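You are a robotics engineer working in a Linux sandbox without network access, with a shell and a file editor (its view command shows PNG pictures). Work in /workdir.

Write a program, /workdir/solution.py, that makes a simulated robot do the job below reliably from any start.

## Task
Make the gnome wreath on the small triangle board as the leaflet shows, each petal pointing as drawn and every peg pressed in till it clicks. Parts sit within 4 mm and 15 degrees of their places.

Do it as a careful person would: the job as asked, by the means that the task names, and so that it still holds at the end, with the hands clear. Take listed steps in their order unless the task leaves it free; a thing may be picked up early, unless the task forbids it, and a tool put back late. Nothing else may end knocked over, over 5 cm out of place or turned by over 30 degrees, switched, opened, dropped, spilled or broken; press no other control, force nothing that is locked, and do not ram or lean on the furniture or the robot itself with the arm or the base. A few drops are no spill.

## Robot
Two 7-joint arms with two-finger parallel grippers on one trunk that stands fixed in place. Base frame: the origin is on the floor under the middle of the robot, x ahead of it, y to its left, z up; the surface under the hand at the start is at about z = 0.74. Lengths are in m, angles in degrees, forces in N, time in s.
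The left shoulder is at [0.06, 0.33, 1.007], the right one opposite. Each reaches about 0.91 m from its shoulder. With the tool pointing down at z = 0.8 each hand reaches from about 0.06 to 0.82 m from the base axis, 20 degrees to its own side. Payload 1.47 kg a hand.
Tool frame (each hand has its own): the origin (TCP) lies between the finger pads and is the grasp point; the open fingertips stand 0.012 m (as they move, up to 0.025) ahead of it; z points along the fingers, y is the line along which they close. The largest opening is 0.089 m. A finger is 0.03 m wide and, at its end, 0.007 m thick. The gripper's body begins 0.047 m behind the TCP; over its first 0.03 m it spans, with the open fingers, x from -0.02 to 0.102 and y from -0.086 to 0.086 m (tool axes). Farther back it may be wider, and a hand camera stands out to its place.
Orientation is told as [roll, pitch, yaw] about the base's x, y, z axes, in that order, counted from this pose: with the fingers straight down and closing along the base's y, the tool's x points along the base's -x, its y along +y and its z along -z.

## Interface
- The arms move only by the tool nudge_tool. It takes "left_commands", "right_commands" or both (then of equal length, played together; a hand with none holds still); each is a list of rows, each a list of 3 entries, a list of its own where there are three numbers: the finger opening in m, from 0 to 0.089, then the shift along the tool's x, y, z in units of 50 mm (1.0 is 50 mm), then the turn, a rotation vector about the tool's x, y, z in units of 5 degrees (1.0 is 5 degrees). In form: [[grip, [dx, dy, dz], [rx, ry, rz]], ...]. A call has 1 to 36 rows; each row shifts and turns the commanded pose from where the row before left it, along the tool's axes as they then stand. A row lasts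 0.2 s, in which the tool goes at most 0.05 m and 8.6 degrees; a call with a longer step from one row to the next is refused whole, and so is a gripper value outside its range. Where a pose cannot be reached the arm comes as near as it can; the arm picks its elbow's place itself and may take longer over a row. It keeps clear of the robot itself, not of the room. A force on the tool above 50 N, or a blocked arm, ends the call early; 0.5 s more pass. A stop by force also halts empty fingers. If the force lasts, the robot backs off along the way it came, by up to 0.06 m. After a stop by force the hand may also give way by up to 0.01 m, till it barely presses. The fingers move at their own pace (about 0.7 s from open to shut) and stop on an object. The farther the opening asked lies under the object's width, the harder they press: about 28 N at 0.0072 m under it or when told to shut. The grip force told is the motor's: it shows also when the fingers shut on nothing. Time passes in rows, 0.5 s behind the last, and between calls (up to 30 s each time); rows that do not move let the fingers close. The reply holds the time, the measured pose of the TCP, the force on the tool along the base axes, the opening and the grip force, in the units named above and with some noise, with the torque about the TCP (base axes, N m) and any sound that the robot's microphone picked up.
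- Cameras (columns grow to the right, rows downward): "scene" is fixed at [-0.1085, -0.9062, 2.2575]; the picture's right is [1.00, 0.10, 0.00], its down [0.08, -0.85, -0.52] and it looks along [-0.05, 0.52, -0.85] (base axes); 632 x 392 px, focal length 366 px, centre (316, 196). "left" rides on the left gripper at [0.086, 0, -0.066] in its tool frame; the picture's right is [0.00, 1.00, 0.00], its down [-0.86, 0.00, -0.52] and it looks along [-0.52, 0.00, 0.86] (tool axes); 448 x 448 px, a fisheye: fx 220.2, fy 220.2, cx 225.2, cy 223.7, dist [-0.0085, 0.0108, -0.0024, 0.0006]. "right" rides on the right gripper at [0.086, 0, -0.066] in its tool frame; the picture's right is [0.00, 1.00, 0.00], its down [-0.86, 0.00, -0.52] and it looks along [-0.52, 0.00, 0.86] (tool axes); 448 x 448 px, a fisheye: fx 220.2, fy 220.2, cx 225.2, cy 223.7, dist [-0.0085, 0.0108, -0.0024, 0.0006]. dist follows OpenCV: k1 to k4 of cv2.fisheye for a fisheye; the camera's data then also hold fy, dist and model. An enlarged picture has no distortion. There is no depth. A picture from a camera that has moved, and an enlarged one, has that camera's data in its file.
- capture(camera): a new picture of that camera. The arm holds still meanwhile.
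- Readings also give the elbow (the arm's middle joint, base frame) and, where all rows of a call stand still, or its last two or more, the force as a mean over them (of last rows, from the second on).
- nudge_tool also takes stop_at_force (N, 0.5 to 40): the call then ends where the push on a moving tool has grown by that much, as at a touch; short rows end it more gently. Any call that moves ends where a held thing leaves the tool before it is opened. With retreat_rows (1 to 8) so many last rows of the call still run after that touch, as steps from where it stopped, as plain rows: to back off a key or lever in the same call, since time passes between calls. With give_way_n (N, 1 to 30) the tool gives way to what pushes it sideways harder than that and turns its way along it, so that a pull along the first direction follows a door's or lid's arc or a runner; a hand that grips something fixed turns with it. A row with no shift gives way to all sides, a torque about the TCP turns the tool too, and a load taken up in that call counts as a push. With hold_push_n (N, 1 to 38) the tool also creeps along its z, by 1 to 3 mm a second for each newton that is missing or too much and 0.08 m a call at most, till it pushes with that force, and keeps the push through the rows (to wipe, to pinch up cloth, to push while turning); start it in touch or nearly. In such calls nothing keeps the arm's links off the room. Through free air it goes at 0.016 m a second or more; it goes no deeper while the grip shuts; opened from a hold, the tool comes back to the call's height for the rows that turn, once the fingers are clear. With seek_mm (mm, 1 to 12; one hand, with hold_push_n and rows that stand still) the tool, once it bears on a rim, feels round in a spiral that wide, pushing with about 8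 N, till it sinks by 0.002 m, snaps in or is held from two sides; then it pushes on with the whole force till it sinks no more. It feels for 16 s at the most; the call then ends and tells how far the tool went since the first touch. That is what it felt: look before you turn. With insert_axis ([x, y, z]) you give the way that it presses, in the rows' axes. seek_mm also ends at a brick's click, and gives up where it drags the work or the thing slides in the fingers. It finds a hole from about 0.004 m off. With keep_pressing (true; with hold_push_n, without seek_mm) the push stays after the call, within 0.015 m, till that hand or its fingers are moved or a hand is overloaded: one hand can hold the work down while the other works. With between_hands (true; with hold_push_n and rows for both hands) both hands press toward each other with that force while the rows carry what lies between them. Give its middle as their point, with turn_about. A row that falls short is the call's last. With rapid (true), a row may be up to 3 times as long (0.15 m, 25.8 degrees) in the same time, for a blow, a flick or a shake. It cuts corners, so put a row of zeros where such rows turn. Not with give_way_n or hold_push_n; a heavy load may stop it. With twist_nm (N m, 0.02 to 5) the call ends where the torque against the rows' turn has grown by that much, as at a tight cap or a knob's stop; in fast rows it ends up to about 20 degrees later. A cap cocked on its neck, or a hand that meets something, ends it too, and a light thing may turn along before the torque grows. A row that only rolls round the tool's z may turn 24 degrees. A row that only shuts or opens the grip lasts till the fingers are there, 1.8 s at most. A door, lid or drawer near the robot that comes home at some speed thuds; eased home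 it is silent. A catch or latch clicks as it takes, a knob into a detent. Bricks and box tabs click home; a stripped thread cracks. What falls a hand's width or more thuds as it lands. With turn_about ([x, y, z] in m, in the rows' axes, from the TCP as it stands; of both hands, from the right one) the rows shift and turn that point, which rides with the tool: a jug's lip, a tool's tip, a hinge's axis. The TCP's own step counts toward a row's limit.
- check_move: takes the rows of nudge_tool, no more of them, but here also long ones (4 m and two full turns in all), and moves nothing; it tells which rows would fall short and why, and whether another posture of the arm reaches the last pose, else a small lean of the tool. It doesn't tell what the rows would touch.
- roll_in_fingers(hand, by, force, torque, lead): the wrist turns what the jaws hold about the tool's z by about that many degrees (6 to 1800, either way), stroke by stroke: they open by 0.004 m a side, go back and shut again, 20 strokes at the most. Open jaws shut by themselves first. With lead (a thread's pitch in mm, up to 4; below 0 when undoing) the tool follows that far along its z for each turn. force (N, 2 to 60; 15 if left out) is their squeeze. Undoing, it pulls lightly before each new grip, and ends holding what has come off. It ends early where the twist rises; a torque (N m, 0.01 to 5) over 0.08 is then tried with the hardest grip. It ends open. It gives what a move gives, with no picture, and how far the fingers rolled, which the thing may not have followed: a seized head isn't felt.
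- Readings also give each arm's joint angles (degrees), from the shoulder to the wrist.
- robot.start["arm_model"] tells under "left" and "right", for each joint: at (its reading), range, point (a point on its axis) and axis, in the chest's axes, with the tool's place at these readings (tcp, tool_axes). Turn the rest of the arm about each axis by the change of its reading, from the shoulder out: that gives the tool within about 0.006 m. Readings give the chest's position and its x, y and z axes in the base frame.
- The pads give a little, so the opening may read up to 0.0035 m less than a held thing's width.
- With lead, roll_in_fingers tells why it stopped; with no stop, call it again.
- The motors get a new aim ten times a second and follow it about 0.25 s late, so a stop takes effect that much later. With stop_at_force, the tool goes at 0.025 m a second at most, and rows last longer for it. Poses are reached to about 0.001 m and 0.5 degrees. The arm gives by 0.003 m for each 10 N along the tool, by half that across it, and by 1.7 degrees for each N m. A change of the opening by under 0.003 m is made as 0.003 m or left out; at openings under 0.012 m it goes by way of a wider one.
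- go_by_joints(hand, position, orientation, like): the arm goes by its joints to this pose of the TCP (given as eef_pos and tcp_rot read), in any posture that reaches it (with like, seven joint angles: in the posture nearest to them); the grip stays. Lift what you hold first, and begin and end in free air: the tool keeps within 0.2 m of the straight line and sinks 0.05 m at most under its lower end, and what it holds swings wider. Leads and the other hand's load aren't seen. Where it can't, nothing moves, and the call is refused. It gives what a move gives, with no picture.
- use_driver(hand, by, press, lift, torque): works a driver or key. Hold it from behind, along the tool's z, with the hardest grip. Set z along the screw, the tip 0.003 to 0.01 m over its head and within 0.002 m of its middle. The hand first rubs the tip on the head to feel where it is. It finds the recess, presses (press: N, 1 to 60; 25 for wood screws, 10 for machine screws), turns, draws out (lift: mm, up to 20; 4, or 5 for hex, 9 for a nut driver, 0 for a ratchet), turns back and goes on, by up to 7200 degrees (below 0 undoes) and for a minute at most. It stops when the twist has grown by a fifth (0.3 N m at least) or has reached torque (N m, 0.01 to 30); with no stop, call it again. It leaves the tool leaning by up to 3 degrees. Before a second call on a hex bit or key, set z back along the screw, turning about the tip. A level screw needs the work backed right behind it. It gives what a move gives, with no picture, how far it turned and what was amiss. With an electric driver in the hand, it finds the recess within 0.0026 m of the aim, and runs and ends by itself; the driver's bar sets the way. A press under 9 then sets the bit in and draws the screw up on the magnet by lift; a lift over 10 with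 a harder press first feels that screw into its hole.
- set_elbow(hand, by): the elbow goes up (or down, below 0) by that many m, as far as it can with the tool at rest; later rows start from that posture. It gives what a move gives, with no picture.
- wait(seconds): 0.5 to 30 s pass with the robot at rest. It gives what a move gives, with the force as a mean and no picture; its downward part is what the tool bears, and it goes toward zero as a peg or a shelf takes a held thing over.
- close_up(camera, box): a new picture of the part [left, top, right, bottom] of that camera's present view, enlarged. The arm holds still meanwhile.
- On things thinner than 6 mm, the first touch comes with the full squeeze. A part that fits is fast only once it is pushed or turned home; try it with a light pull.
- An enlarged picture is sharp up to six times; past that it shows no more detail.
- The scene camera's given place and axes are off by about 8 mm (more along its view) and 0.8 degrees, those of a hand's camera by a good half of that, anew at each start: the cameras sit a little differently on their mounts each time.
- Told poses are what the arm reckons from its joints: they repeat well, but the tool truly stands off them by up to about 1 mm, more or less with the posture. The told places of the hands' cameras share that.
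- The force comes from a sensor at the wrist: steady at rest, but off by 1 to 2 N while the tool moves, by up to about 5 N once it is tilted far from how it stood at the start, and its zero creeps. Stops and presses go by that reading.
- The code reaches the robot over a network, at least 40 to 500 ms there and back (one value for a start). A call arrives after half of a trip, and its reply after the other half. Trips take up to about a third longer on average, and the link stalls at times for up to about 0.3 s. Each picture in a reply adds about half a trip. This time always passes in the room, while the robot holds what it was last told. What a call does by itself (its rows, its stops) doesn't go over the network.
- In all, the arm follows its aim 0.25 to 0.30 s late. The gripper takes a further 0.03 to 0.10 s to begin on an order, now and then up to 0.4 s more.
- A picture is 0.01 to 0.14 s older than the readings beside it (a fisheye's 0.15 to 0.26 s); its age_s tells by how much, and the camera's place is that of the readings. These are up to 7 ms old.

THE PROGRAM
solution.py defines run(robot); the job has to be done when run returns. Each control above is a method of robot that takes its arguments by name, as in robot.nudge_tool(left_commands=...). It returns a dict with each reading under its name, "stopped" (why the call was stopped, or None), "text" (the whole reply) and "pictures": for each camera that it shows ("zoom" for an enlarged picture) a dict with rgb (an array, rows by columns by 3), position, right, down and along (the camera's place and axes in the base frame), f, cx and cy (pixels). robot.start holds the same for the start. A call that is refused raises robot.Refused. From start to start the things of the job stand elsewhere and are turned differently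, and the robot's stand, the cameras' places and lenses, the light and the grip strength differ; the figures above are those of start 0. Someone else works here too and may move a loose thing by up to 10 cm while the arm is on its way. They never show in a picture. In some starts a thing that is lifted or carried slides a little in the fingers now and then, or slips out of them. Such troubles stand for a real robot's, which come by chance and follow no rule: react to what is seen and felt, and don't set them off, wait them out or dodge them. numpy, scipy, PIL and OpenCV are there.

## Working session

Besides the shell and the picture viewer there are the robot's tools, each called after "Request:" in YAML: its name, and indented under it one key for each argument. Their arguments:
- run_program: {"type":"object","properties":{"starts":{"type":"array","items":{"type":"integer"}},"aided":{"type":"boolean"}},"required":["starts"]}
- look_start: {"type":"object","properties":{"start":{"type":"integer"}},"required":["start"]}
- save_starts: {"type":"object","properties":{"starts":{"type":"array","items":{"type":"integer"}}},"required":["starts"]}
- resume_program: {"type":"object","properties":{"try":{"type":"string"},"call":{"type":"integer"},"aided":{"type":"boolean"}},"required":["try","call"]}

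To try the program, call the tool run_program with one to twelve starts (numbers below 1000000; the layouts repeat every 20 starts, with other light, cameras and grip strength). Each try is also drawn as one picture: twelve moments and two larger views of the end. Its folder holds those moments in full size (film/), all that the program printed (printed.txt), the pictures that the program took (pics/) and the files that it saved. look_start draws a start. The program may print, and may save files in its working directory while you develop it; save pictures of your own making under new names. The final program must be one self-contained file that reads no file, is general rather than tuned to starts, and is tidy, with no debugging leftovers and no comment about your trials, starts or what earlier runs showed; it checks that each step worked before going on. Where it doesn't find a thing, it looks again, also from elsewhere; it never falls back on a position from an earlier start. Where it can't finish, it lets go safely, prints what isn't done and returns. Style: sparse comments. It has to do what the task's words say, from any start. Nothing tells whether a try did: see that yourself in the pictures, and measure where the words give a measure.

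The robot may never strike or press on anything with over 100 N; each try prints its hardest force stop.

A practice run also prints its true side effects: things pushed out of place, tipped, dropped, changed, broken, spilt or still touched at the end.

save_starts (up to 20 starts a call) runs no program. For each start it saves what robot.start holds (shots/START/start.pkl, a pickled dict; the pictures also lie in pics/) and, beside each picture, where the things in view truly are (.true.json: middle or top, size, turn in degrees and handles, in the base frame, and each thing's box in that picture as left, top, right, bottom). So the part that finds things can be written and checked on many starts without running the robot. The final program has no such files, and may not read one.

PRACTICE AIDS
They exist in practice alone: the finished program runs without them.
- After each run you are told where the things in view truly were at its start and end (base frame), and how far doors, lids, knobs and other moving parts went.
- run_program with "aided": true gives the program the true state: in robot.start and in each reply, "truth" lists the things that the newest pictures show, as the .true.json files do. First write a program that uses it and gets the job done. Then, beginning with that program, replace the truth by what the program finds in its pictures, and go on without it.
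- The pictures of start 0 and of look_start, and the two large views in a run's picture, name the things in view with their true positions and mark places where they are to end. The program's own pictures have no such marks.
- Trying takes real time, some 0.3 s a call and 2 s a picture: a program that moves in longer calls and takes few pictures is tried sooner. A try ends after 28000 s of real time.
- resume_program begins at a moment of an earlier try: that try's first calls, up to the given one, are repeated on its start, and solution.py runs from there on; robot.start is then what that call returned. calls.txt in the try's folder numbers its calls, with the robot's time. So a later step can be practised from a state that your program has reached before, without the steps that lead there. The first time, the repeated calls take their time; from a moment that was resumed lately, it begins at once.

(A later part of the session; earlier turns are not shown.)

```bash
cd /workdir; cat src/a_core.py src/b_shapes.py src/c_arm.py
```

```text
"""Builds the gnome wreath: finds the kit and its parts with the hand cameras, plans grasps and
hand-overs against a model of the table, and presses each peg in until it clicks."""
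from collections import namedtuple
from contextlib import suppress
from functools import cached_property, lru_cache
from itertools import product

import cv2
import numpy as np
from scipy import ndimage
from scipy.optimize import least_squares
from scipy.sparse import coo_matrix
from scipy.sparse.csgraph import connected_components
from scipy.spatial import ConvexHull, cKDTree
from scipy.spatial.transform import Rotation

MM = 0.001
DEG = np.pi / 180
X, Y, Z = np.eye(3)


# ---------------------------------------------------------------- geometry

def unit(v):
    return v / (np.linalg.norm(v, axis=-1, keepdims=True) + 1e-12)


def rot(v):
    return cv2.Rodrigues(np.asarray(v, float))[0]


def rotvec(R):
    return cv2.Rodrigues(np.ascontiguousarray(R[:3, :3]))[0].ravel()


def pose(R=None, p=(0, 0, 0)):
    T = np.eye(4)
    T[:3, 3] = p
    if R is not None:
        T[:3, :3] = R
    return T


def shift(p):
    return pose(None, p)


def twist(v):
    """Pose from a shift and a rotation vector."""
    return pose(rot(v[3:6]), v[:3])


def inv(T):
    return pose(T[:3, :3].T, -T[:3, :3].T @ T[:3, 3])


def apply(T, points):
    return np.asarray(points) @ T[:3, :3].T + T[:3, 3]


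def blend(A, B, share):
    step = inv(A) @ B
    return A @ twist(share * np.r_[step[:3, 3], rotvec(step)])


def between(a, b):
    """The smallest rotation vector that turns direction a into b."""
    axis = np.cross(a, b)
    if np.linalg.norm(axis) < 1e-9:
        axis = np.cross(a, X if abs(a[0]) < 0.9 else Y)
    return unit(axis) * np.arccos(np.clip(a @ b, -1, 1))


def angle(a, b):
    return np.arccos(np.clip(unit(a) @ unit(b), -1, 1))


def wrap(a):
    return (a + np.pi) % (2 * np.pi) - np.pi


def heading(yaw):
    return np.array([np.cos(yaw), np.sin(yaw), 0.0])


TOOL_DOWN = np.diag([-1.0, 1.0, -1.0])


def tool_rotation(yaw, lean=(0, 0, 0)):
    return rot(lean) @ rot(Z * yaw) @ TOOL_DOWN


def yaw_and_lean(R):
    lean = between(-Z, R[:3, 2])
    flat = rot(-lean) @ R[:3, :3] @ TOOL_DOWN
    return np.arctan2(flat[1, 0], flat[0, 0]), lean


def from_rpy(rpy):
    r, p, y = np.radians(rpy)
    return rot(Z * y) @ rot(Y * p) @ rot(X * r) @ TOOL_DOWN


def to_rpy(R):
    M = R[:3, :3] @ TOOL_DOWN
    return np.degrees([np.arctan2(M[2, 1], M[2, 2]), -np.arcsin(np.clip(M[2, 0], -1, 1)),
                       np.arctan2(M[1, 0], M[0, 0])]).tolist()


# ---------------------------------------------------------------- shapes

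def across(axis):
    u = unit(np.cross(axis, X if abs(axis[0]) < 0.9 else Y))
    return u, np.cross(axis, u)


def directions(count):
    """Unit vectors spread evenly over the sphere."""
    z = 1 - (2 * np.arange(count) + 1) / count
    turn = np.arange(count) * np.pi * (3 - np.sqrt(5))
    return np.c_[np.sqrt(1 - z * z) * np.cos(turn), np.sqrt(1 - z * z) * np.sin(turn), z]


def thin_out(points, spacing):
    return points[np.unique(np.round(points / spacing), axis=0, return_index=True)[1]]


def box(xs, ys, zs):
    return np.array([(x, y, z) for x in xs for y in ys for z in zs], float)


def lathe(*rings, sides=16, at=(0, 0)):
    """Corners of a body of revolution about z, from (height, radius) pairs."""
    turn = np.arange(sides) * 2 * np.pi / sides
    return np.vstack([np.c_[at[0] + r * np.cos(turn), at[1] + r * np.sin(turn), np.full(sides, z)] for z, r in rings])


# How each colour stands out from the wood and the table, in the tones of View.tones.
WHITE, RED, BLUE = (0.45, -1.0, -1.7), (0.0, 1.5, -0.5), (0.0, -1.2, -1.0)
PEACH, BROWN = (0.0, 2.0, -2.0), (-0.3, 1.5, 0.0)


class Solid:
    """A union of convex pieces, each given by its corners in millimetres."""

    def __init__(self, *pieces, contrasts=None):
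        self.contrasts = np.array(contrasts or [WHITE] * len(pieces))
        self.hulls = [ConvexHull(piece * MM) for piece in pieces]
        self.pieces = [hull.points[hull.vertices] for hull in self.hulls]
        self.corners = np.vstack(self.pieces)
        self.middle = (self.corners.min(0) + self.corners.max(0)) / 2
        self.radius = np.linalg.norm(self.corners - self.middle, axis=1).max()
        planes = [np.unique(hull.equations.round(7), axis=0) for hull in self.hulls]
        ends = np.cumsum([len(p) for p in planes])
        self.spans = [slice(end - len(p), end) for p, end in zip(planes, ends)]
        self.normals, self.offsets = np.split(np.vstack(planes).astype(np.float32), [3], axis=1)

    def most(self, values):
        """The greatest of each piece's values, given one row of them for each plane."""
        return np.array([values[span].max(0) for span in self.spans])

    def distance(self, points):
        """How far the points lie outside, at least; below zero inside."""
        return self.most(self.normals @ np.float32(points.T) + self.offsets).min(0)

    def entry(self, eye, points):
        """Where the rays from the eye enter, as a share of the way to the points."""
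        closing = self.normals @ np.float32((points - eye).T)
        share = -(self.normals @ np.float32(eye[:, None]) + self.offsets) / np.where(closing == 0, 1e-12, closing)
        enters = self.most(np.where(closing < 0, share, 0))
        leaves = -self.most(np.where(closing < 0, -np.inf, -share))
        return np.where((enters < leaves) & (enters > 0), enters, np.inf).min(0)

    def outline(self, eye, spacing):
        """Points of the silhouette seen from the eye, their outward normals and their contrasts."""
        axis = unit(self.middle - eye)
        plane = np.array(across(axis)).T
        points, normals = [], []
        for corners in self.pieces:
            flat = (corners - eye) @ plane / ((corners - eye) @ axis)[:, None]
            order = cv2.convexHull(flat.astype(np.float32), returnPoints=False)[:, 0]
            sides = np.roll(corners[order], -1, 0) - corners[order]
            lengths = np.linalg.norm(np.cross(sides, axis), axis=1)
            marks = np.arange(min(spacing, lengths.sum()) / 2, lengths.sum(), spacing)
            k = np.searchsorted(np.cumsum(lengths), marks)
            points.append(corners[order][k] + sides[k] * (1 - (np.cumsum(lengths)[k] - marks) / lengths[k])[:, None])
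            normals.append(unit(np.cross(sides[k], points[-1] - eye)))
        contrasts = np.repeat(self.contrasts, [len(p) for p in points], axis=0)
        points, normals = np.vstack(points), np.vstack(normals)
        free = np.isinf(self.entry(eye, points + 0.6 * MM * normals))
        return points[free], normals[free], contrasts[free]

    def squashed(self, tool, share):
        """The solid as it looks when fingers at this pose pinch it to a share of its width."""
        pinch = tool @ np.diag([1, share, 1, 1]) @ inv(tool)
        return Solid(*[apply(pinch, piece) / MM for piece in self.pieces], contrasts=self.contrasts.tolist())

    @cached_property
    def skin(self):
        """Points all over the surface."""
        corners = np.vstack([hull.points[hull.simplices] for hull in self.hulls])
        areas = np.linalg.norm(np.cross(corners[:, 1] - corners[:, 0], corners[:, 2] - corners[:, 0]), axis=1) / 2
        chance = np.random.default_rng(0)
        picks = chance.choice(len(areas), int(areas.sum() / (1.5 * MM) ** 2), p=areas / areas.sum())
        points = np.einsum('ij,ijk->ik', chance.dirichlet([0.7] * 3, len(picks)), corners[picks])
        points = thin_out(np.vstack([self.corners, points]), 3 * MM)
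        return points[self.distance(points) > -0.5 * MM]


def fingertip(width):
    """How far the fingertips stand ahead of the TCP at this opening."""
    return np.sqrt(0.055 ** 2 - (width / 2 - 0.0078) ** 2) - 0.030


@lru_cache(maxsize=None)
def gripper_at(millimetres):
    w, tip = millimetres / 2, fingertip(millimetres * MM) / MM
    finger = [box((-16, 16), (w, w + 7.5), (tip - 40, tip)),
              box((-9, 9), (w, w + 14.5), (tip - 40, tip - 9)),
              np.vstack([box((-16, 16), (w + 4, w + 20), (tip - 53, tip - 39)),
                         box((-16, 16), (4, 58 + 0.63 * w), (-62, -42))])]
    return Solid(*finger, *[piece * [1, -1, 1] for piece in finger],
                 box((-21, 21), (-46, 46), (-130, -47)), box((0, 112), (-32, 32), (-110, -58)),
                 box((-59, -20), (-20, 20), (-126, -84)), box((-45, 45), (-48, 48), (-300, -105)))


def gripper(width):
    return gripper_at(int(round(width / MM)))


# ---------------------------------------------------------------- arms

FULL_OPEN = 0.089
GIVE_PER_NEWTON = np.array([0.3, 0.3, 0.5]) * MM
REST_JOINTS = [-35, -22, 0, 124, 0, 78, -125]


def roll_between(start, goal):
    return wrap(yaw_and_lean(goal)[0] - yaw_and_lean(start)[0])


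def straight_way(start, goal, roll, count):
    (yaw, lean), last_lean = yaw_and_lean(start), yaw_and_lean(goal)[1]
    return [pose(tool_rotation(yaw + s * roll, lean + s * (last_lean - lean)), (1 - s) * start[:3, 3] + s * goal[:3, 3])
            for s in np.arange(1, count + 1) / count]


class Setback(Exception):
    """A step that didn't work as meant."""


class Kinematics:
    def __init__(self, model, chest):
        self.zero = np.radians(model['at'])
        self.limits = np.radians(model['range'])
        self.points = apply(chest, model['point'])
        self.axes = unit(np.array(model['axis']) @ chest[:3, :3].T)
        self.tool = chest @ pose(rot(rotvec(np.array(model['tool_axes']).T)), model['tcp'])
        self.shoulder = self.points[0]

    def forward(self, q):
        R, t = np.eye(3), np.zeros(3)
        points, axes = np.empty((7, 3)), np.empty((7, 3))
        for k in range(7):
            points[k], axes[k] = R @ self.points[k] + t, R @ self.axes[k]
            R = R @ rot(self.axes[k] * (q[k] - self.zero[k]))
            t = points[k] - R @ self.points[k]
        return pose(R, t) @ self.tool, points, axes

    def solve(self, goal, q):
        """Joint angles near q that reach the goal, or None. The wrist's roll is left unlimited."""
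        low, high = np.r_[self.limits[:6, 0] + 0.06, -np.inf], np.r_[self.limits[:6, 1] - 0.06, np.inf]
        for _ in range(25):
            T, points, axes = self.forward(q)
            error = np.r_[goal[:3, 3] - T[:3, 3], 0.3 * rotvec(goal[:3, :3] @ T[:3, :3].T)]
            if np.linalg.norm(error) < MM:
                return q
            J = np.r_[np.cross(axes, T[:3, 3] - points).T, 0.3 * axes.T]
            for _ in range(2):
                step = J.T @ np.linalg.solve(J @ J.T + 2e-4 * np.eye(6), error)
                J = J * ~((q <= low) & (step < 0) | (q >= high) & (step > 0))
            q = np.clip(q + step * min(1.0, 0.5 / np.abs(step).max()), low, high)
        return None


class Arm:
    def __init__(self, hands, side):
        self.hands, self.side = hands, side
        self.sign = 1 if side == 'left' else -1
        start = hands.robot.start
        chest = pose(np.array(start['chest axes']).T, start['chest position'])
        self.kin = Kinematics(start['arm_model'][side], chest)
        self.mount, self.cast = CAMERA_MOUNT, np.zeros(3)
        self.opening = FULL_OPEN
        self.read(start)
        self.aim, self.idle_force = self.T, self.force
        self.part = self.grasp = None
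        self.rest = pose(tool_rotation(self.sign * 90 * DEG), [0.36, self.sign * 0.54, 1.05])

    @property
    def other(self):
        return self.hands.left if self.side == 'right' else self.hands.right

    @property
    def bulk(self):
        """The corners of the hand and of its load, in the tool's frame."""
        load = [apply(inv(self.grasp.G), self.part.solid.corners)] if self.part else []
        return np.vstack([gripper(max(self.width, self.opening)).corners] + load)

    def read(self, reply):
        self.T = pose(from_rpy(reply[self.side + '_tcp_rot']), reply[self.side + '_eef_pos'])
        self.q = np.radians(reply[self.side + '_joint angles'])
        self.width = reply[self.side + '_grip_width']
        self.force = np.array(reply[self.side + '_force'])

    def joints_at(self, goal, start, q):
        """The joint angles after the straight way from start to goal, with no limit to the wrist's roll."""
        for T in straight_way(start, goal, 0, 3):
            q = self.kin.solve(T, q)
            if q is None:
                return None
        return q + np.eye(7)[6] * self.sign * roll_between(start, goal)

    def strain(self, T):
        """How awkward the pose is for this arm; infinite out of reach."""
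        q = self.joints_at(T, self.rest, np.radians(REST_JOINTS))
        if q is None:
            return np.inf
        elbow, wrist, roll = np.degrees([q[3], q[5], abs(wrap(q[6]))])
        return (max(roll - 125, 0) / 30) ** 2 + (max(50 - elbow, elbow - 155, 0) / 15) ** 2 + (max(15 - wrist, wrist - 140, 0) / 25) ** 2

    def over(self, T, level):
        """The pose raised to this level, and drawn in as far as the arm needs."""
        raised, inward = shift(Z * max(level - T[2, 3], 0)) @ T, -heading(self.bearing(T[:3, 3]))
        for pull in (0, 0.03, 0.06, 0.1, 0.15) if level > T[2, 3] else ():
            q = self.joints_at(shift(pull * inward) @ raised, self.rest, np.radians(REST_JOINTS))
            if q is not None and q[3] > 35 * DEG:
                return shift(pull * inward) @ raised
        return raised

    def path(self, start, goal, step=0.04):
        """Poses on the straight way to the goal, rolling the way that the wrist allows."""
        roll, length = roll_between(start, goal), np.linalg.norm(goal[:3, 3] - start[:3, 3])
        lean = np.linalg.norm(yaw_and_lean(goal)[1] - yaw_and_lean(start)[1])
        if np.hypot(roll, lean) > 10 * DEG or length > 0.15:
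            q = self.joints_at(goal, self.aim, self.q)
            wrist = self.q[6] + self.sign * roll if q is None else q[6]
            if abs(wrist) > 185 * DEG:
                roll -= 2 * np.pi * np.sign(wrist) * self.sign
        return straight_way(start, goal, roll, int(np.ceil(max(length / step, (abs(roll) + lean) / (8.3 * DEG), 1))))

    def rows(self, poses):
        rows, last = [], self.aim
        for T in poses:
            step = inv(last) @ T
            rows.append([self.opening, (step[:3, 3] / 0.05).tolist(), (rotvec(step) / (5 * DEG)).tolist()])
            last = T
        return rows

    def play(self, poses, **options):
        """Sends the poses as rows; tells whether they all ran without a stop."""
        for batch in (poses[k:k + 36] for k in range(0, len(poses), 36)):
            reply = self.hands.call('nudge_tool', **{self.side + '_commands': self.rows(batch)}, **options)
            # The rows are steps from the robot's own aim, which can only be guessed from the readings.
            upset = reply['stopped'] or 'out of reach' in reply['text'] or 'hold_push_n' in options
            self.aim = self.T if upset else blend(batch[-1], self.T, 0.4)
            if self.part and self.width < 0.5 * MM:
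                raise Setback(f'the {self.part.kind} slipped out')
            if reply['stopped']:
                return False
        return True

    def is_at(self, T, distance=3 * MM, turn=2 * DEG):
        error = inv(self.T) @ T
        return np.linalg.norm(error[:3, 3]) < distance and np.linalg.norm(rotvec(error)) < turn

    def move(self, goal, step=0.04, rest=0, **options):
        return self.play(self.path(self.aim, goal, step) + [goal] * rest, **options)

    def back_off(self, distance):
        return self.move(self.aim @ shift(-distance * Z), step=0.025)

    def touch_down(self, goal):
        self.idle_force = self.force
        self.move(goal, step=2.5 * MM, stop_at_force=6)

    def bear_down(self, newtons):
        """Lets the arm's own give bring the force to so much, straight down."""
        goal = shift((self.force - self.idle_force - newtons * Z) * GIVE_PER_NEWTON) @ self.aim
        if self.move(goal, rest=1):
            self.aim = goal

    def push_home(self, goal, most=38):
        """Pushes down ever harder till it clicks, but only gently while well above the goal."""
        clicks = self.hands.clicks
        self.touch_down(goal)
        for _ in range(12):
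            push, height = (self.force - self.idle_force)[2], (self.T - goal)[2, 3] / MM
            limit = min(most, np.interp(height, (5, 7, 16, 20), (most, 7, 7, -5)))
            if self.hands.clicks > clicks or height < -6 or push > limit:
                break
            self.bear_down(min(push + 9, limit + 5))
        if push > 3:
            self.move(self.T, rest=1)
        self.aim = self.T

    def set_opening(self, opening):
        self.opening = float(np.clip(opening, 0, FULL_OPEN))
        return self.play([self.aim] * 3)

    def look(self, target, radius):
        """An enlarged picture of what lies within radius of the target."""
        q = apply(inv(self.T @ self.mount), target)
        lens = self.hands.robot.start['pictures'][self.side]
        centre = np.array([lens['cx'], lens['cy']])
        half = np.clip(lens['f'] * np.arctan(radius / np.linalg.norm(q)), 38, 135)
        offset = unit(q[:2]) * min(lens['f'] * angle(q, Z), 180)
        while np.hypot(*(np.abs(offset) + half)) > 243 or np.abs(offset).max() + half > 218:
            offset, half = 0.99 * offset, max(0.97 * half, 38)
        box = [int(v) for v in np.r_[centre + offset - half, centre + offset + half]]
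        reply = self.hands.call('close_up', camera=self.side, box=box)
        hands = [(arm.T, arm.width) for arm in (self, self.other)]
        return View(reply['pictures']['zoom'], self.side, self.T, self.mount, hands, self.cast)

    def facing(self, target, yaw, distance, slant, lean=(0, 0, 0)):
        """The tool pose that puts the target this far from the camera, slant off the tool's axis."""
        R = tool_rotation(yaw, lean)
        seen = CAMERA_MOUNT[:3, 3] + distance * np.array([-np.sin(slant), 0, np.cos(slant)])
        return pose(R, target - R @ seen)

    def bearing(self, point):
        d = point - self.kin.shoulder
        return np.arctan2(d[1], d[0])

    def upright(self, point, yaw):
        """The upright tool pose nearest to the point within easy reach."""
        out = (point - self.kin.shoulder) * [1, 1, 0]
        return pose(tool_rotation(yaw), point - out + unit(out) * np.clip(np.linalg.norm(out), 0.24, 0.665))

    def fly_over(self, eyes):
        """Pictures straight down from these places, at the yaw that reaches them best."""
        def poses(yaw):
            return [eye - tool_rotation(yaw) @ CAMERA_MOUNT[:3, 3] for eye in eyes]

        def strain(yaw):
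            out = np.linalg.norm((poses(yaw) - self.kin.shoulder)[:, :2], axis=1)
            return max(0, out.max() - 0.62) + max(0, 0.28 - out.min()) + 0.01 * abs(wrap(yaw - yaw_and_lean(self.aim)[0]))

        yaw = min(self.sign * np.arange(0, 271, 30) * DEG, key=strain)
        views = []
        for point in poses(yaw):
            self.move(self.upright(point, yaw), rest=2)
            views.append(self.look((self.T @ self.mount)[:3, 3] - 0.3 * Z, 0.16))
        return views

    def ring(self, point):
        """Upright poses that take the camera round the point, in the order that suits the wrist."""
        poses = [self.upright(point, self.sign * yaw * DEG) for yaw in range(10, 291, 70)]
        return poses[::-1] if self.q[6] > 0 else poses

    @property
    def is_twisted(self):
        return abs(self.q[2]) > 55 * DEG or self.q[1] < -50 * DEG

    def repose(self, control, **arguments):
        """Asks for a change of posture, which the job can do without."""
        with suppress(Setback):
            self.hands.call(control, hand=self.side, **arguments)
            self.aim = self.T

    def raise_elbow(self):
        """The elbow drifts sideways from move to move, till the shoulder would turn over."""
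        if abs(self.kin.forward(self.q)[2][3] @ Z) > 0.35:
            self.repose('set_elbow', by=0.3)

    def park(self):
        """Goes out of the way and back to its usual posture."""
        if not self.is_at(self.rest, 0.02):
            self.move(self.rest)
        if np.abs(self.q - np.radians(REST_JOINTS)).max() > 30 * DEG:
            self.repose('go_by_joints', position=self.rest[:3, 3].tolist(), orientation=to_rpy(self.rest), like=REST_JOINTS)


class Hands:
    def __init__(self, robot):
        self.robot = robot
        self.calls = self.clicks = self.caught = 0
        self.last_pop = np.zeros(3)
        self.left, self.right = Arm(self, 'left'), Arm(self, 'right')

    def __iter__(self):
        return iter((self.left, self.right))

    def call(self, control, **arguments):
        self.calls += 1
        try:
            reply = getattr(self.robot, control)(**arguments)
        except self.robot.Refused as refusal:
            raise Setback(f'{control} was refused ({refusal})') from refusal
        if 'left_eef_pos' in reply:
            for arm in self:
                arm.read(reply)
        heard = str(reply.get('heard'))
        clicks = heard.count('snap') + heard.count('click')
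        self.clicks += clicks
        self.caught += clicks - heard.count('pop')
        if 'pop' in heard:
            self.last_pop = min((arm.T[:3, 3] for arm in self), key=lambda point: point[2])
        return reply
```

```bash
cd /workdir; cat src/d_camera.py src/e_track.py src/f_models.py src/j_grasps.py
```

```text
# ---------------------------------------------------------------- cameras

CAMERA_MOUNT = pose(np.array([Y, [-0.8557, 0, -0.5175], [-0.5175, 0, 0.8557]]).T, [0.086, 0, -0.066])

# From the logarithms of the colours to brightness, red over green and green over blue.
TONES = np.array([[0.2, 1, 0], [0.4, -1, 1], [0.4, 0, -1]], np.float32)


class View:
    """An undistorted picture from a hand's camera, with both hands as they stood."""

    def __init__(self, picture, side, tool, mount, hands, cast=(0, 0, 0)):
        self.rgb = np.ascontiguousarray(picture['rgb'])
        self.f = picture['f']
        self.centre = np.array([picture['cx'], picture['cy']]) - 0.5
        self.side, self.tool, self.hands, self.cast = side, tool, hands, cast
        self.size = np.array(self.rgb.shape[1::-1])
        self.set_mount(mount)

    def set_mount(self, mount):
        self.T = self.tool @ mount
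        self.eye = self.T[:3, 3]

    def relative_to(self, T):
        """Moves the view into this frame."""
        mount = inv(self.tool) @ self.T
        self.tool, self.hands = inv(T) @ self.tool, [(inv(T) @ tool, width) for tool, width in self.hands]
        self.set_mount(mount)
        return self

    def local(self, points):
        return (points - self.eye) @ self.T[:3, :3]

    def project(self, points):
        q = self.local(points)
        return self.f * q[..., :2] / np.maximum(q[..., 2:], 1e-3) + self.centre

    def rays(self, pixels):
        q = (np.asarray(pixels) - self.centre) / self.f
        return np.concatenate([q, np.ones_like(q[..., :1])], axis=-1) @ self.T[:3, :3].T

    def on_level(self, pixels, z):
        d = self.rays(pixels)
        return self.eye + d * (z - self.eye[2]) / np.minimum(d[..., 2:], -1e-3)

    @property
    @lru_cache(maxsize=10)
    def light(self):
        return cv2.GaussianBlur(self.rgb.astype(np.float32), (0, 0), 0.8) + 8

    def tones(self, light):
        """Brightness and colour without the camera's tint. Overexposed white stays white."""
        gains = np.array([self.cast[1], 0, -self.cast[2]])
        return np.minimum(np.log(light) - gains, np.log(263) - gains.max()) @ TONES

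    def sample(self, picture, points):
        pixels = self.project(points).astype(np.float32).reshape(len(points), -1, 2)
        values = cv2.remap(picture, pixels, None, cv2.INTER_LINEAR, borderMode=cv2.BORDER_REPLICATE)
        return values.reshape(points.shape[:-1] + picture.shape[2:])

    def tones_at(self, points):
        return self.tones(self.sample(self.light, points[None])[0])

    def holds(self, pixels, margin=0):
        return np.all((pixels >= margin) & (pixels <= self.size - 1 - margin), axis=-1)


def dark_dots(view, diameter):
    """Middles of the dark dots of about this many pixels across on a pale grey ground."""
    smooth = cv2.GaussianBlur(view.rgb.astype(np.float32), (0, 0), 0.7)
    size = 2 * int(diameter * 1.1) + 3
    ground = cv2.morphologyEx(smooth, cv2.MORPH_CLOSE, cv2.getStructuringElement(cv2.MORPH_ELLIPSE, (size, size)))
    depth = 1 - smooth[..., 2] / (ground[..., 2] + 1)
    labels, _ = ndimage.label((depth > 0.3) & (ground[..., 2] > 0.45 * np.median(ground[..., 2])))
    dots = []
    for k, (rows, cols) in enumerate(ndimage.find_objects(labels)):
        blob = labels[rows, cols] == k + 1
        if not 0.12 * diameter ** 2 < blob.sum() < 2.5 * diameter ** 2 or blob.mean() < 0.5:
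            continue
        top, left = max(rows.start - 2, 0), max(cols.start - 2, 0)
        weight = np.clip((depth[top:rows.stop + 2, left:cols.stop + 2] - 0.12) / 0.35, 0, 1)
        row, col = ndimage.center_of_mass(weight)
        dots.append((left + col, top + row))
    return np.array(dots).reshape(-1, 2)


def match_pattern(points, pattern, tolerance):
    """The level pose that lays the most pattern points on the points, and how many it lays."""
    found, model = points[:, 0] + 1j * points[:, 1], pattern[:, 0] + 1j * pattern[:, 1]
    i, j = np.triu_indices(len(found), 1)
    a, b = np.nonzero(np.abs(model[:, None] - model) > 0.07)
    m, n = np.nonzero(np.abs(np.abs(found[i] - found[j])[:, None] - np.abs(model[a] - model[b])) < tolerance)
    if not len(m):
        return None, 0
    turn = np.exp(1j * np.angle((found[j] - found[i])[m] / (model[b] - model[a])[n]))
    origin = (found[i] + found[j])[m] / 2 - turn * (model[a] + model[b])[n] / 2
    laid = origin[:, None] + turn[:, None] * model
    miss = cKDTree(points[:, :2]).query(np.stack([laid.real, laid.imag], -1), distance_upper_bound=tolerance)[0]
    k = np.argmin(np.minimum(miss, tolerance).sum(1))
    T = pose(rot(Z * np.angle(turn[k])), [origin[k].real, origin[k].imag, points[0, 2]])
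    return T, int((miss[k] < tolerance).sum())


def colour_cast(views, board):
    """The tint that a camera gives the grey board."""
    spots = apply(board, np.array([(x, y, 0) for x in range(-30, 31, 10) for y in range(-130, 60, 10)]) * MM)
    tones = [view.tones_at(spots)[view.holds(view.project(spots))] for view in views]
    return np.median(np.vstack(tones), axis=0) * [0, 1, 1]


# ---------------------------------------------------------------- fitting a shape to pictures

def in_sight(view, points, screens):
    """Which points the picture shows, past the hands and the screens (pairs of solid and pose)."""
    seen = view.holds(view.project(points), 3)
    way = np.linalg.norm(points - view.eye, axis=1)
    for solid, T in [(gripper(width), T) for T, width in view.hands] + screens:
        back = inv(T)
        seen &= solid.entry(apply(back, view.eye), apply(back, points)) > 1 - 1.5 * MM / way
    return seen


def nearest_edges(view, points, normals, contrasts, span):
    """How far along each normal the likeliest edge lies, and how strong it is."""
    pixel = np.median(np.linalg.norm(view.project(points + MM * normals) - view.project(points), axis=1))
    step = max(0.7 / pixel, 0.35) * MM
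    marks = np.arange(-int(span / step) - 2, int(span / step) + 3) * step
    along = np.cross(normals, unit(points - view.eye))[:, None] * np.array([[-2], [0], [2]]) * step
    light = view.sample(view.light, (points[:, None] + along)[:, :, None] + normals[:, None, None] * marks[:, None])
    tones = light / light.mean((1, 2), keepdims=True) @ TONES
    change = np.gradient(tones.mean(1), axis=1)
    rise = np.maximum(-np.einsum('ijk,ik->ij', change, contrasts), 0) + 0.35 * np.linalg.norm(change, axis=-1)
    rise -= np.linalg.norm(tones[:, 2] - tones[:, 0], axis=-1) / 8
    rise *= 0.5 * MM / step
    before, here, after = rise[:, :-2], rise[:, 1:-1], rise[:, 2:]
    peaks = np.where((here >= before) & (here > after), np.maximum(here - 0.005, 0), 0)
    best = np.arange(len(points)), (peaks * np.exp(-(marks[1:-1] / span) ** 2)).argmax(1)
    fine = (after - before)[best] / np.maximum(2 * (2 * here - before - after)[best], 1e-6)
    return marks[1:-1][best[1]] + step * np.clip(fine, -1, 1), peaks[best]


def outline_edges(solid, T, views, screens, span, swell, sway):
    found, spacing = [np.zeros((0, 9))], np.clip(solid.radius / 25, 1.5 * MM, 7 * MM)
    for view in views:
        right = view.T[:3, 0]
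        points, normals, contrasts = solid.outline(apply(inv(T), view.eye), spacing)
        points, normals = apply(T, points + swell * normals) + sway * right, normals @ T[:3, :3].T
        seen = in_sight(view, points + MM * normals, screens)
        if seen.any():
            offsets, strength = nearest_edges(view, points[seen], normals[seen], contrasts[seen], span)
            found.append(np.c_[points[seen], normals[seen], normals[seen] @ right, offsets, strength])
    found = np.vstack(found)
    return found[:, :3], found[:, 3:6], *found[:, 6:].T


# How freely a fit may shift along x, y, z, turn about them, and sway.
ANY_WAY, LEVEL = (1, 1, 1, 1, 1, 1, 0), (1, 1, 0, 0, 0, 1, 0)
Fit = namedtuple('Fit', 'T score trace merit')


def track(solid, T, views, screens, spans=(4, 3, 2, 1.5), freedom=ANY_WAY, pivot=None, chance=0.2):
    """The pose near T whose outline lies on the pictures' edges, with the share of it that does.

    The trace is that share with faint edges counted too, and the merit counts the matches beyond
    those expected by chance. Two more unknowns are fitted: the sway, a sideways error of the
    camera's place, and how far blur makes the outline swell.
    """
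    stiffness = np.diag(np.r_[np.repeat([0.3, 3e-5, 0.3], [3, 3, 1]) / (np.square(freedom) + 1e-8), 10])
    pivot, total = apply(T, solid.middle) if pivot is None else pivot, np.zeros(8)
    for span in np.array(spans) * MM:
        points, normals, sideways, offsets, strength = outline_edges(solid, T, views, screens, span, total[7], total[6])
        if len(points) < 12:
            return Fit(T, 0.0, 0.0, -np.inf)
        J = np.c_[normals, np.cross(points - pivot - total[:3], normals), sideways, np.ones(len(points))]
        step, clear = np.zeros(8), strength / (strength + 0.03)
        for softness in (1, 0.5, 0.3, 0.25):
            weights = clear / (1 + ((offsets - J @ step) / (softness * span)) ** 2) ** 2
            step = np.linalg.solve(J.T * weights @ J + stiffness, J.T * weights @ offsets - stiffness @ total)
        near = np.exp(-((offsets - J @ step) / MM) ** 2)
        T = shift(pivot + total[:3]) @ twist(step) @ shift(-pivot - total[:3]) @ T
        total += step
    return Fit(T, np.mean(near * clear), np.mean(near * strength / (strength + 0.008)), np.sum(near * clear - chance) / len(views))


def best_fit(solid, starts, views, screens, penalty=lambda T: 0, **limits):
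    """Tracks from many starts and drops the worse ones round by round."""
    for spans in ((5, 3.5), (3, 2), (3, 2, 1.5)):
        fits = [track(solid, T, views, screens, spans, **limits) for T in starts]
        fits.sort(key=lambda fit: penalty(fit.T) - fit.merit)
        starts = [fit.T for fit in fits[:max(len(fits) // 4, 3)]]
    return fits[0]


# ---------------------------------------------------------------- the kit and its parts
# Sizes are in millimetres. The board's frame has its origin on top, between the brim's holes,
# with y toward the tip. A part's frame has its origin at the foot, with the peg along -z.

TABLE_HEIGHT = 0.74
TABLE = -22.2 * MM
PEG = 11 * MM
LEAF_ROOT, LEAF_TIP = np.array([6.5, 0, 15.1]), np.array([84.0, 0, 49.0])
LEAF_AXIS = unit(LEAF_TIP - LEAF_ROOT)
LEAF_NORMAL = np.cross(LEAF_AXIS, Y)


def peg(x=0):
    return lathe((-11.2, 0.7), (-7.7, 3), (2, 3), sides=12, at=(x, 0))


def ball(radius, height):
    return directions(140) * radius * 1.008 + height * Z


def petal(colour):
    sections = [(0, 7, 3), (0.22, 15.5, 3.8), (0.36, 19.5, 4.2), (0.5, 21.5, 4.1), (0.64, 20, 3.8),
                (0.78, 15.5, 2.7), (0.9, 8.6, 1.5), (1, 1.2, 0.5)]
    ring = lathe((0, 1), sides=8)
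    leaf = np.vstack([LEAF_ROOT + s * (LEAF_TIP - LEAF_ROOT) + ring[:, :1] * wide * Y + ring[:, 1:2] * thick * LEAF_NORMAL
                      for s, wide, thick in sections])
    return Solid(lathe((0, 8.5), (22.6, 8.5)), leaf, peg(), contrasts=[colour, colour, WHITE])


def snowflake():
    arm = box((-2.7, 2.7), (0, 24), (0.8, 3.6))
    twigs = [box((-1.9, 1.9), (0, 7.4), (0.8, 3.6)) @ rot(Z * side).T + 15 * Y for side in (-1, 1)]
    blue = [piece @ rot(Z * k * 60 * DEG).T for k in range(6) for piece in [arm] + twigs]
    knob = lathe((1, 7.3), (10.5, 7.3), (14, 6.3), (16.8, 3.6), (17.8, 0.1))
    return Solid(*blue, knob, peg(), contrasts=[BLUE] * 18 + [WHITE] * 2)


def brim():
    body = np.vstack([box((-82.5, 82.5), (-12, 12), (35, 34)), box((-83.5, 83.5), (-15.5, 15.5), (6, 30)),
                      box((-79, 79), (-12, 12), (0, 1))])
    return Solid(body, peg(-40), peg(40))


SOLIDS = {
    'white petal': petal(WHITE),
    'red petal': petal(RED),
    'brim': brim(),
    'nose': Solid(ball(20.8, 20.5), peg(), contrasts=[PEACH, WHITE]),
    'pompom': Solid(ball(19.4, 24), lathe((0, 6), (10, 6)), peg()),
    'snowflake': snowflake(),
}

TOPS = {'white petal': 22.6, 'red petal': 22.6, 'brim': 35, 'nose': 41.3, 'pompom': 43.4, 'snowflake': 17.8}


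def seat(x, y, z=0, turn=0):
    return pose(rot(Z * turn * DEG), np.array([x, y, z]) * MM)


def row(turn, *spots):
    return [seat(side * x, y, turn=turn) for x, y in spots for side in ((1, -1) if x else (1,))]


# The leaflet's steps, in their order.
STEPS = [
    ('white petal', row(-90, (0, -146), (44, -134), (88, -121))),
    ('white petal', row(-90, (22, -94), (66, -81))),
    ('brim', [seat(0, 0)]),
    ('nose', [seat(0, -43)]),
    ('white petal', row(-90, (54, -41))),
    ('red petal', row(90, (23, 75))),
    ('red petal', row(90, (0, 35), (46, 35))),
    ('pompom', [seat(0, 182)]),
    ('snowflake', [seat(0, 0, 35)]),
]
PLACES = [(kind, place) for kind, places in STEPS for place in places]

HOLES = np.array([T[:3, 3] for kind, T in PLACES if kind not in ('brim', 'snowflake')] + [X * 0.04, X * -0.04])

HOLDERS = (
    [('white petal', seat(x, -259.8, 1, -90)) for x in range(-135, 136, 54)]
    + [('white petal', seat(x, -366.8, 1, -90)) for x in range(-108, 109, 54)]
    + [('red petal', seat(x, 336, 1, 90)) for x in range(-120, 121, 60)]
    + [('brim', seat(55, 270.5, 1)), ('nose', seat(-105, 270.5, 1)),
       ('pompom', seat(-110, 193, 1)), ('snowflake', seat(110, 193, 1))])

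HOLDER_HOLES = np.array([apply(T, X * x) for kind, T in HOLDERS for x in ((-0.04, 0.04) if kind == 'brim' else (0,))])

BOARD = Solid(np.vstack([lathe((-13, 10), (0, 10), at=at) for at in ((118, -150.6), (-118, -150.6), (7, 188), (-7, 188))]))

TRAY = Solid(box((-164.5, 164.5), (-451, 428), (-22, -13)))

RACKS = Solid(
    box((-148, 148), (-273, -247), (-13, 1)), box((-148, 148), (-304, -298), (-13, 27.7)),
    box((-121, 121), (-380, -354), (-13, 1)), box((-121, 121), (-410.8, -404.8), (-13, 27.7)),
    box((-133, 133), (322.3, 348.3), (-13, 1)), box((-133, 133), (373.2, 379.2), (-13, 27.7)),
    box((-127, 126), (257, 283), (-13, 1)),
    box((-123, -97), (179.5, 205.5), (-13, 1)), box((97, 123), (179.5, 205.5), (-13, 1)), contrasts=[BROWN] * 9)

# The leaflet leans back from its foot; the hands keep out of all the room under it.
LEAFLET_SLOPE = 60 * DEG
LEAFLET = Solid(np.vstack([box((0, 1), (-210, 210), [0]), box((148, 149), (-210, 210), [257])]))
LEAFLET_ROOM = Solid(np.vstack([box((-8, 400), (-214, 214), [0]), box([141], (-214, 214), [258])]))

# The least share of its outline and of its colour that the pictures must show of a part.
EVIDENCE = {'white petal': (0.4, 0.5), 'red petal': (0.4, 0.6), 'brim': (0.45, 0.7), 'nose': (0.3, 0.7),
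            'pompom': (0.24, 0.6), 'snowflake': (0.3, 0.4)}


def has_colour(kind, tones):
    red, yellow = tones[..., 1], tones[..., 2]
    if kind == 'red petal':
        return red > 0.7
    if kind == 'snowflake':
        return (red < -0.08) & (yellow < -0.04)
    if kind == 'nose':
        return (red > 0.12) & (red < 0.6) & (red - yellow > -0.07)
    return (np.abs(red) < 0.13) & (np.abs(yellow) < 0.2)


# ---------------------------------------------------------------- grasps

# G is the tool's pose in the part's frame. Passes counts the hand-overs before it can be pressed in.
# A part pivots under a hard push unless the grasp is firm.
Grasp = namedtuple('Grasp', 'G width opening depth passes cost firm')

BALLS = ('nose', 'pompom')
SYMMETRY = {'brim': 2, 'snowflake': 6, 'nose': 24, 'pompom': 24}


def spins(kind):
    return turned(Z, np.linspace(0, 360, SYMMETRY.get(kind, 1), endpoint=False), 0 * Z)


PINCH = 0.018 * Z

# Tilts of a grasp that the closing fingers take out again, shallower reaches and sidesteps, with their costs.
SKEWS = list(zip(turned(X, (0, -16, 16, -32, 32), PINCH), (0, 1.2, 1.2, 4, 4)))
SHORTFALLS = [(0, 0), (3.5 * MM, 2), (7 * MM, 5)]
SIDESTEPS = [(0, 0), (-9 * MM, 2.5), (9 * MM, 2.5)]


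def variants(part, grasp):
    """Tool poses that give much the same grasp of the part, with their costs."""
    loose = part.state == 'loose'
    skews = SKEWS[:1 if part.kind in BALLS else 5 if loose else 3]
    shortfalls = [(back, cost) for back, cost in SHORTFALLS[:3 if loose else 1] if back <= grasp.depth]
    sidesteps = SIDESTEPS[:3 if loose and part.kind not in BALLS and grasp.passes else 1]
    return [(part.T @ grasp.G @ skew @ shift([aside, 0, -back]), first + second + third)
            for (skew, first), (back, second), (aside, third) in product(skews, shortfalls, sidesteps)]


def grips(point, approach, closing, depth, width, passes, cost, firm=True):
    """Grasps whose fingertips reach depth past the point, either way round, opened wide or just enough."""
    origin = np.array(point) * MM + approach * (depth * MM - fingertip(width * MM))
    return [Grasp(pose(np.array([np.cross(side, approach), side, approach]).T, origin),
                  width * MM, (width + play) * MM, depth * MM, passes, cost + extra, firm)
            for side in (closing, -closing) for play, extra in ((17, 0), (10, 1))]


def peg_grips():
    return [grasp for turn in range(0, 180, 30) for grasp in grips((0, 0, -5), Z, heading(turn * DEG), 3.5, 8, 1, 7)]


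def on_leaf(along):
    return LEAF_ROOT + along * (LEAF_TIP - LEAF_ROOT)


def petal_grips():
    found = peg_grips() + grips((2.5, 0, 14), -Z, Y, 8, 25, 0, 3, firm=False)
    for x, pitch, cost in ((-4.5, 0, 0), (-4.5, 20, 1), (-3, 40, 2)):
        found += grips((x, 0, 14), rot(-Y * pitch * DEG) @ -Z, Y, 8, 17, 0, cost)
    for pitch in (70, 100, 130, 155, 180, 205, 225):
        found += grips((-1, 0, 6), rot(-Y * pitch * DEG) @ -Z, Y, 6, 17, 2, 0)
    for turn in range(-30, 211, 20):
        for along, depth, cost in ((0.55, 10, 0), (0.55, 4, 1.5), (0.4, 9, 1), (0.68, 8, 0.7)):
            found += grips(on_leaf(along), rot(LEAF_NORMAL * turn * DEG) @ Y, LEAF_NORMAL, depth, 8, 1,
                           cost + 2 * (abs(turn - 90) > 100))
    return found


def ball_grips(radius, height):
    found = []
    for pitch in range(0, 166, 15):
        approach = rot(Y * pitch * DEG) @ -Z
        for roll in (0, -35, 35) if pitch else (0,):
            for depth, cost in ((10, 0), (6, 0.7)):
                found += grips(height * Z, approach, rot(approach * roll * DEG) @ Y, depth, 2 * radius,
                               int(pitch > 60), cost + abs(roll) / 35)
    return found


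def brim_grips():
    found = []
    for x in (0, -35, 35, -65, 65):
        for pitch in (0, -25, 25):
            cost, R = abs(x) / 40 + abs(pitch) / 25, rot(Y * pitch * DEG)
            found += grips((x, 0, 17.5), R @ -Z, Y, 7, 31, int(abs(x) > 40), cost)
            found += grips((x, 0, 17.5), R @ Z, Y, 7, 31, 1, cost)
            if abs(x) != 35:
                found += grips((x, 0, 17.5), rot(Z * pitch * DEG) @ Y, Z, 7, 35, 1, cost)
    return found


def snowflake_grips():
    knob = [grasp for turn in (0, 30) for grasp in grips((0, 0, 5.5), -Z, heading(turn * DEG), 0, 14.6, 0, 0)]
    return knob + peg_grips() + grips((0, 11, 2.2), -Y, Z, 0, 4, 2, 0)


GRASPS = {'white petal': petal_grips(), 'red petal': petal_grips(), 'brim': brim_grips(),
          'nose': ball_grips(20.8, 20.5), 'pompom': ball_grips(19.4, 24), 'snowflake': snowflake_grips()}
```

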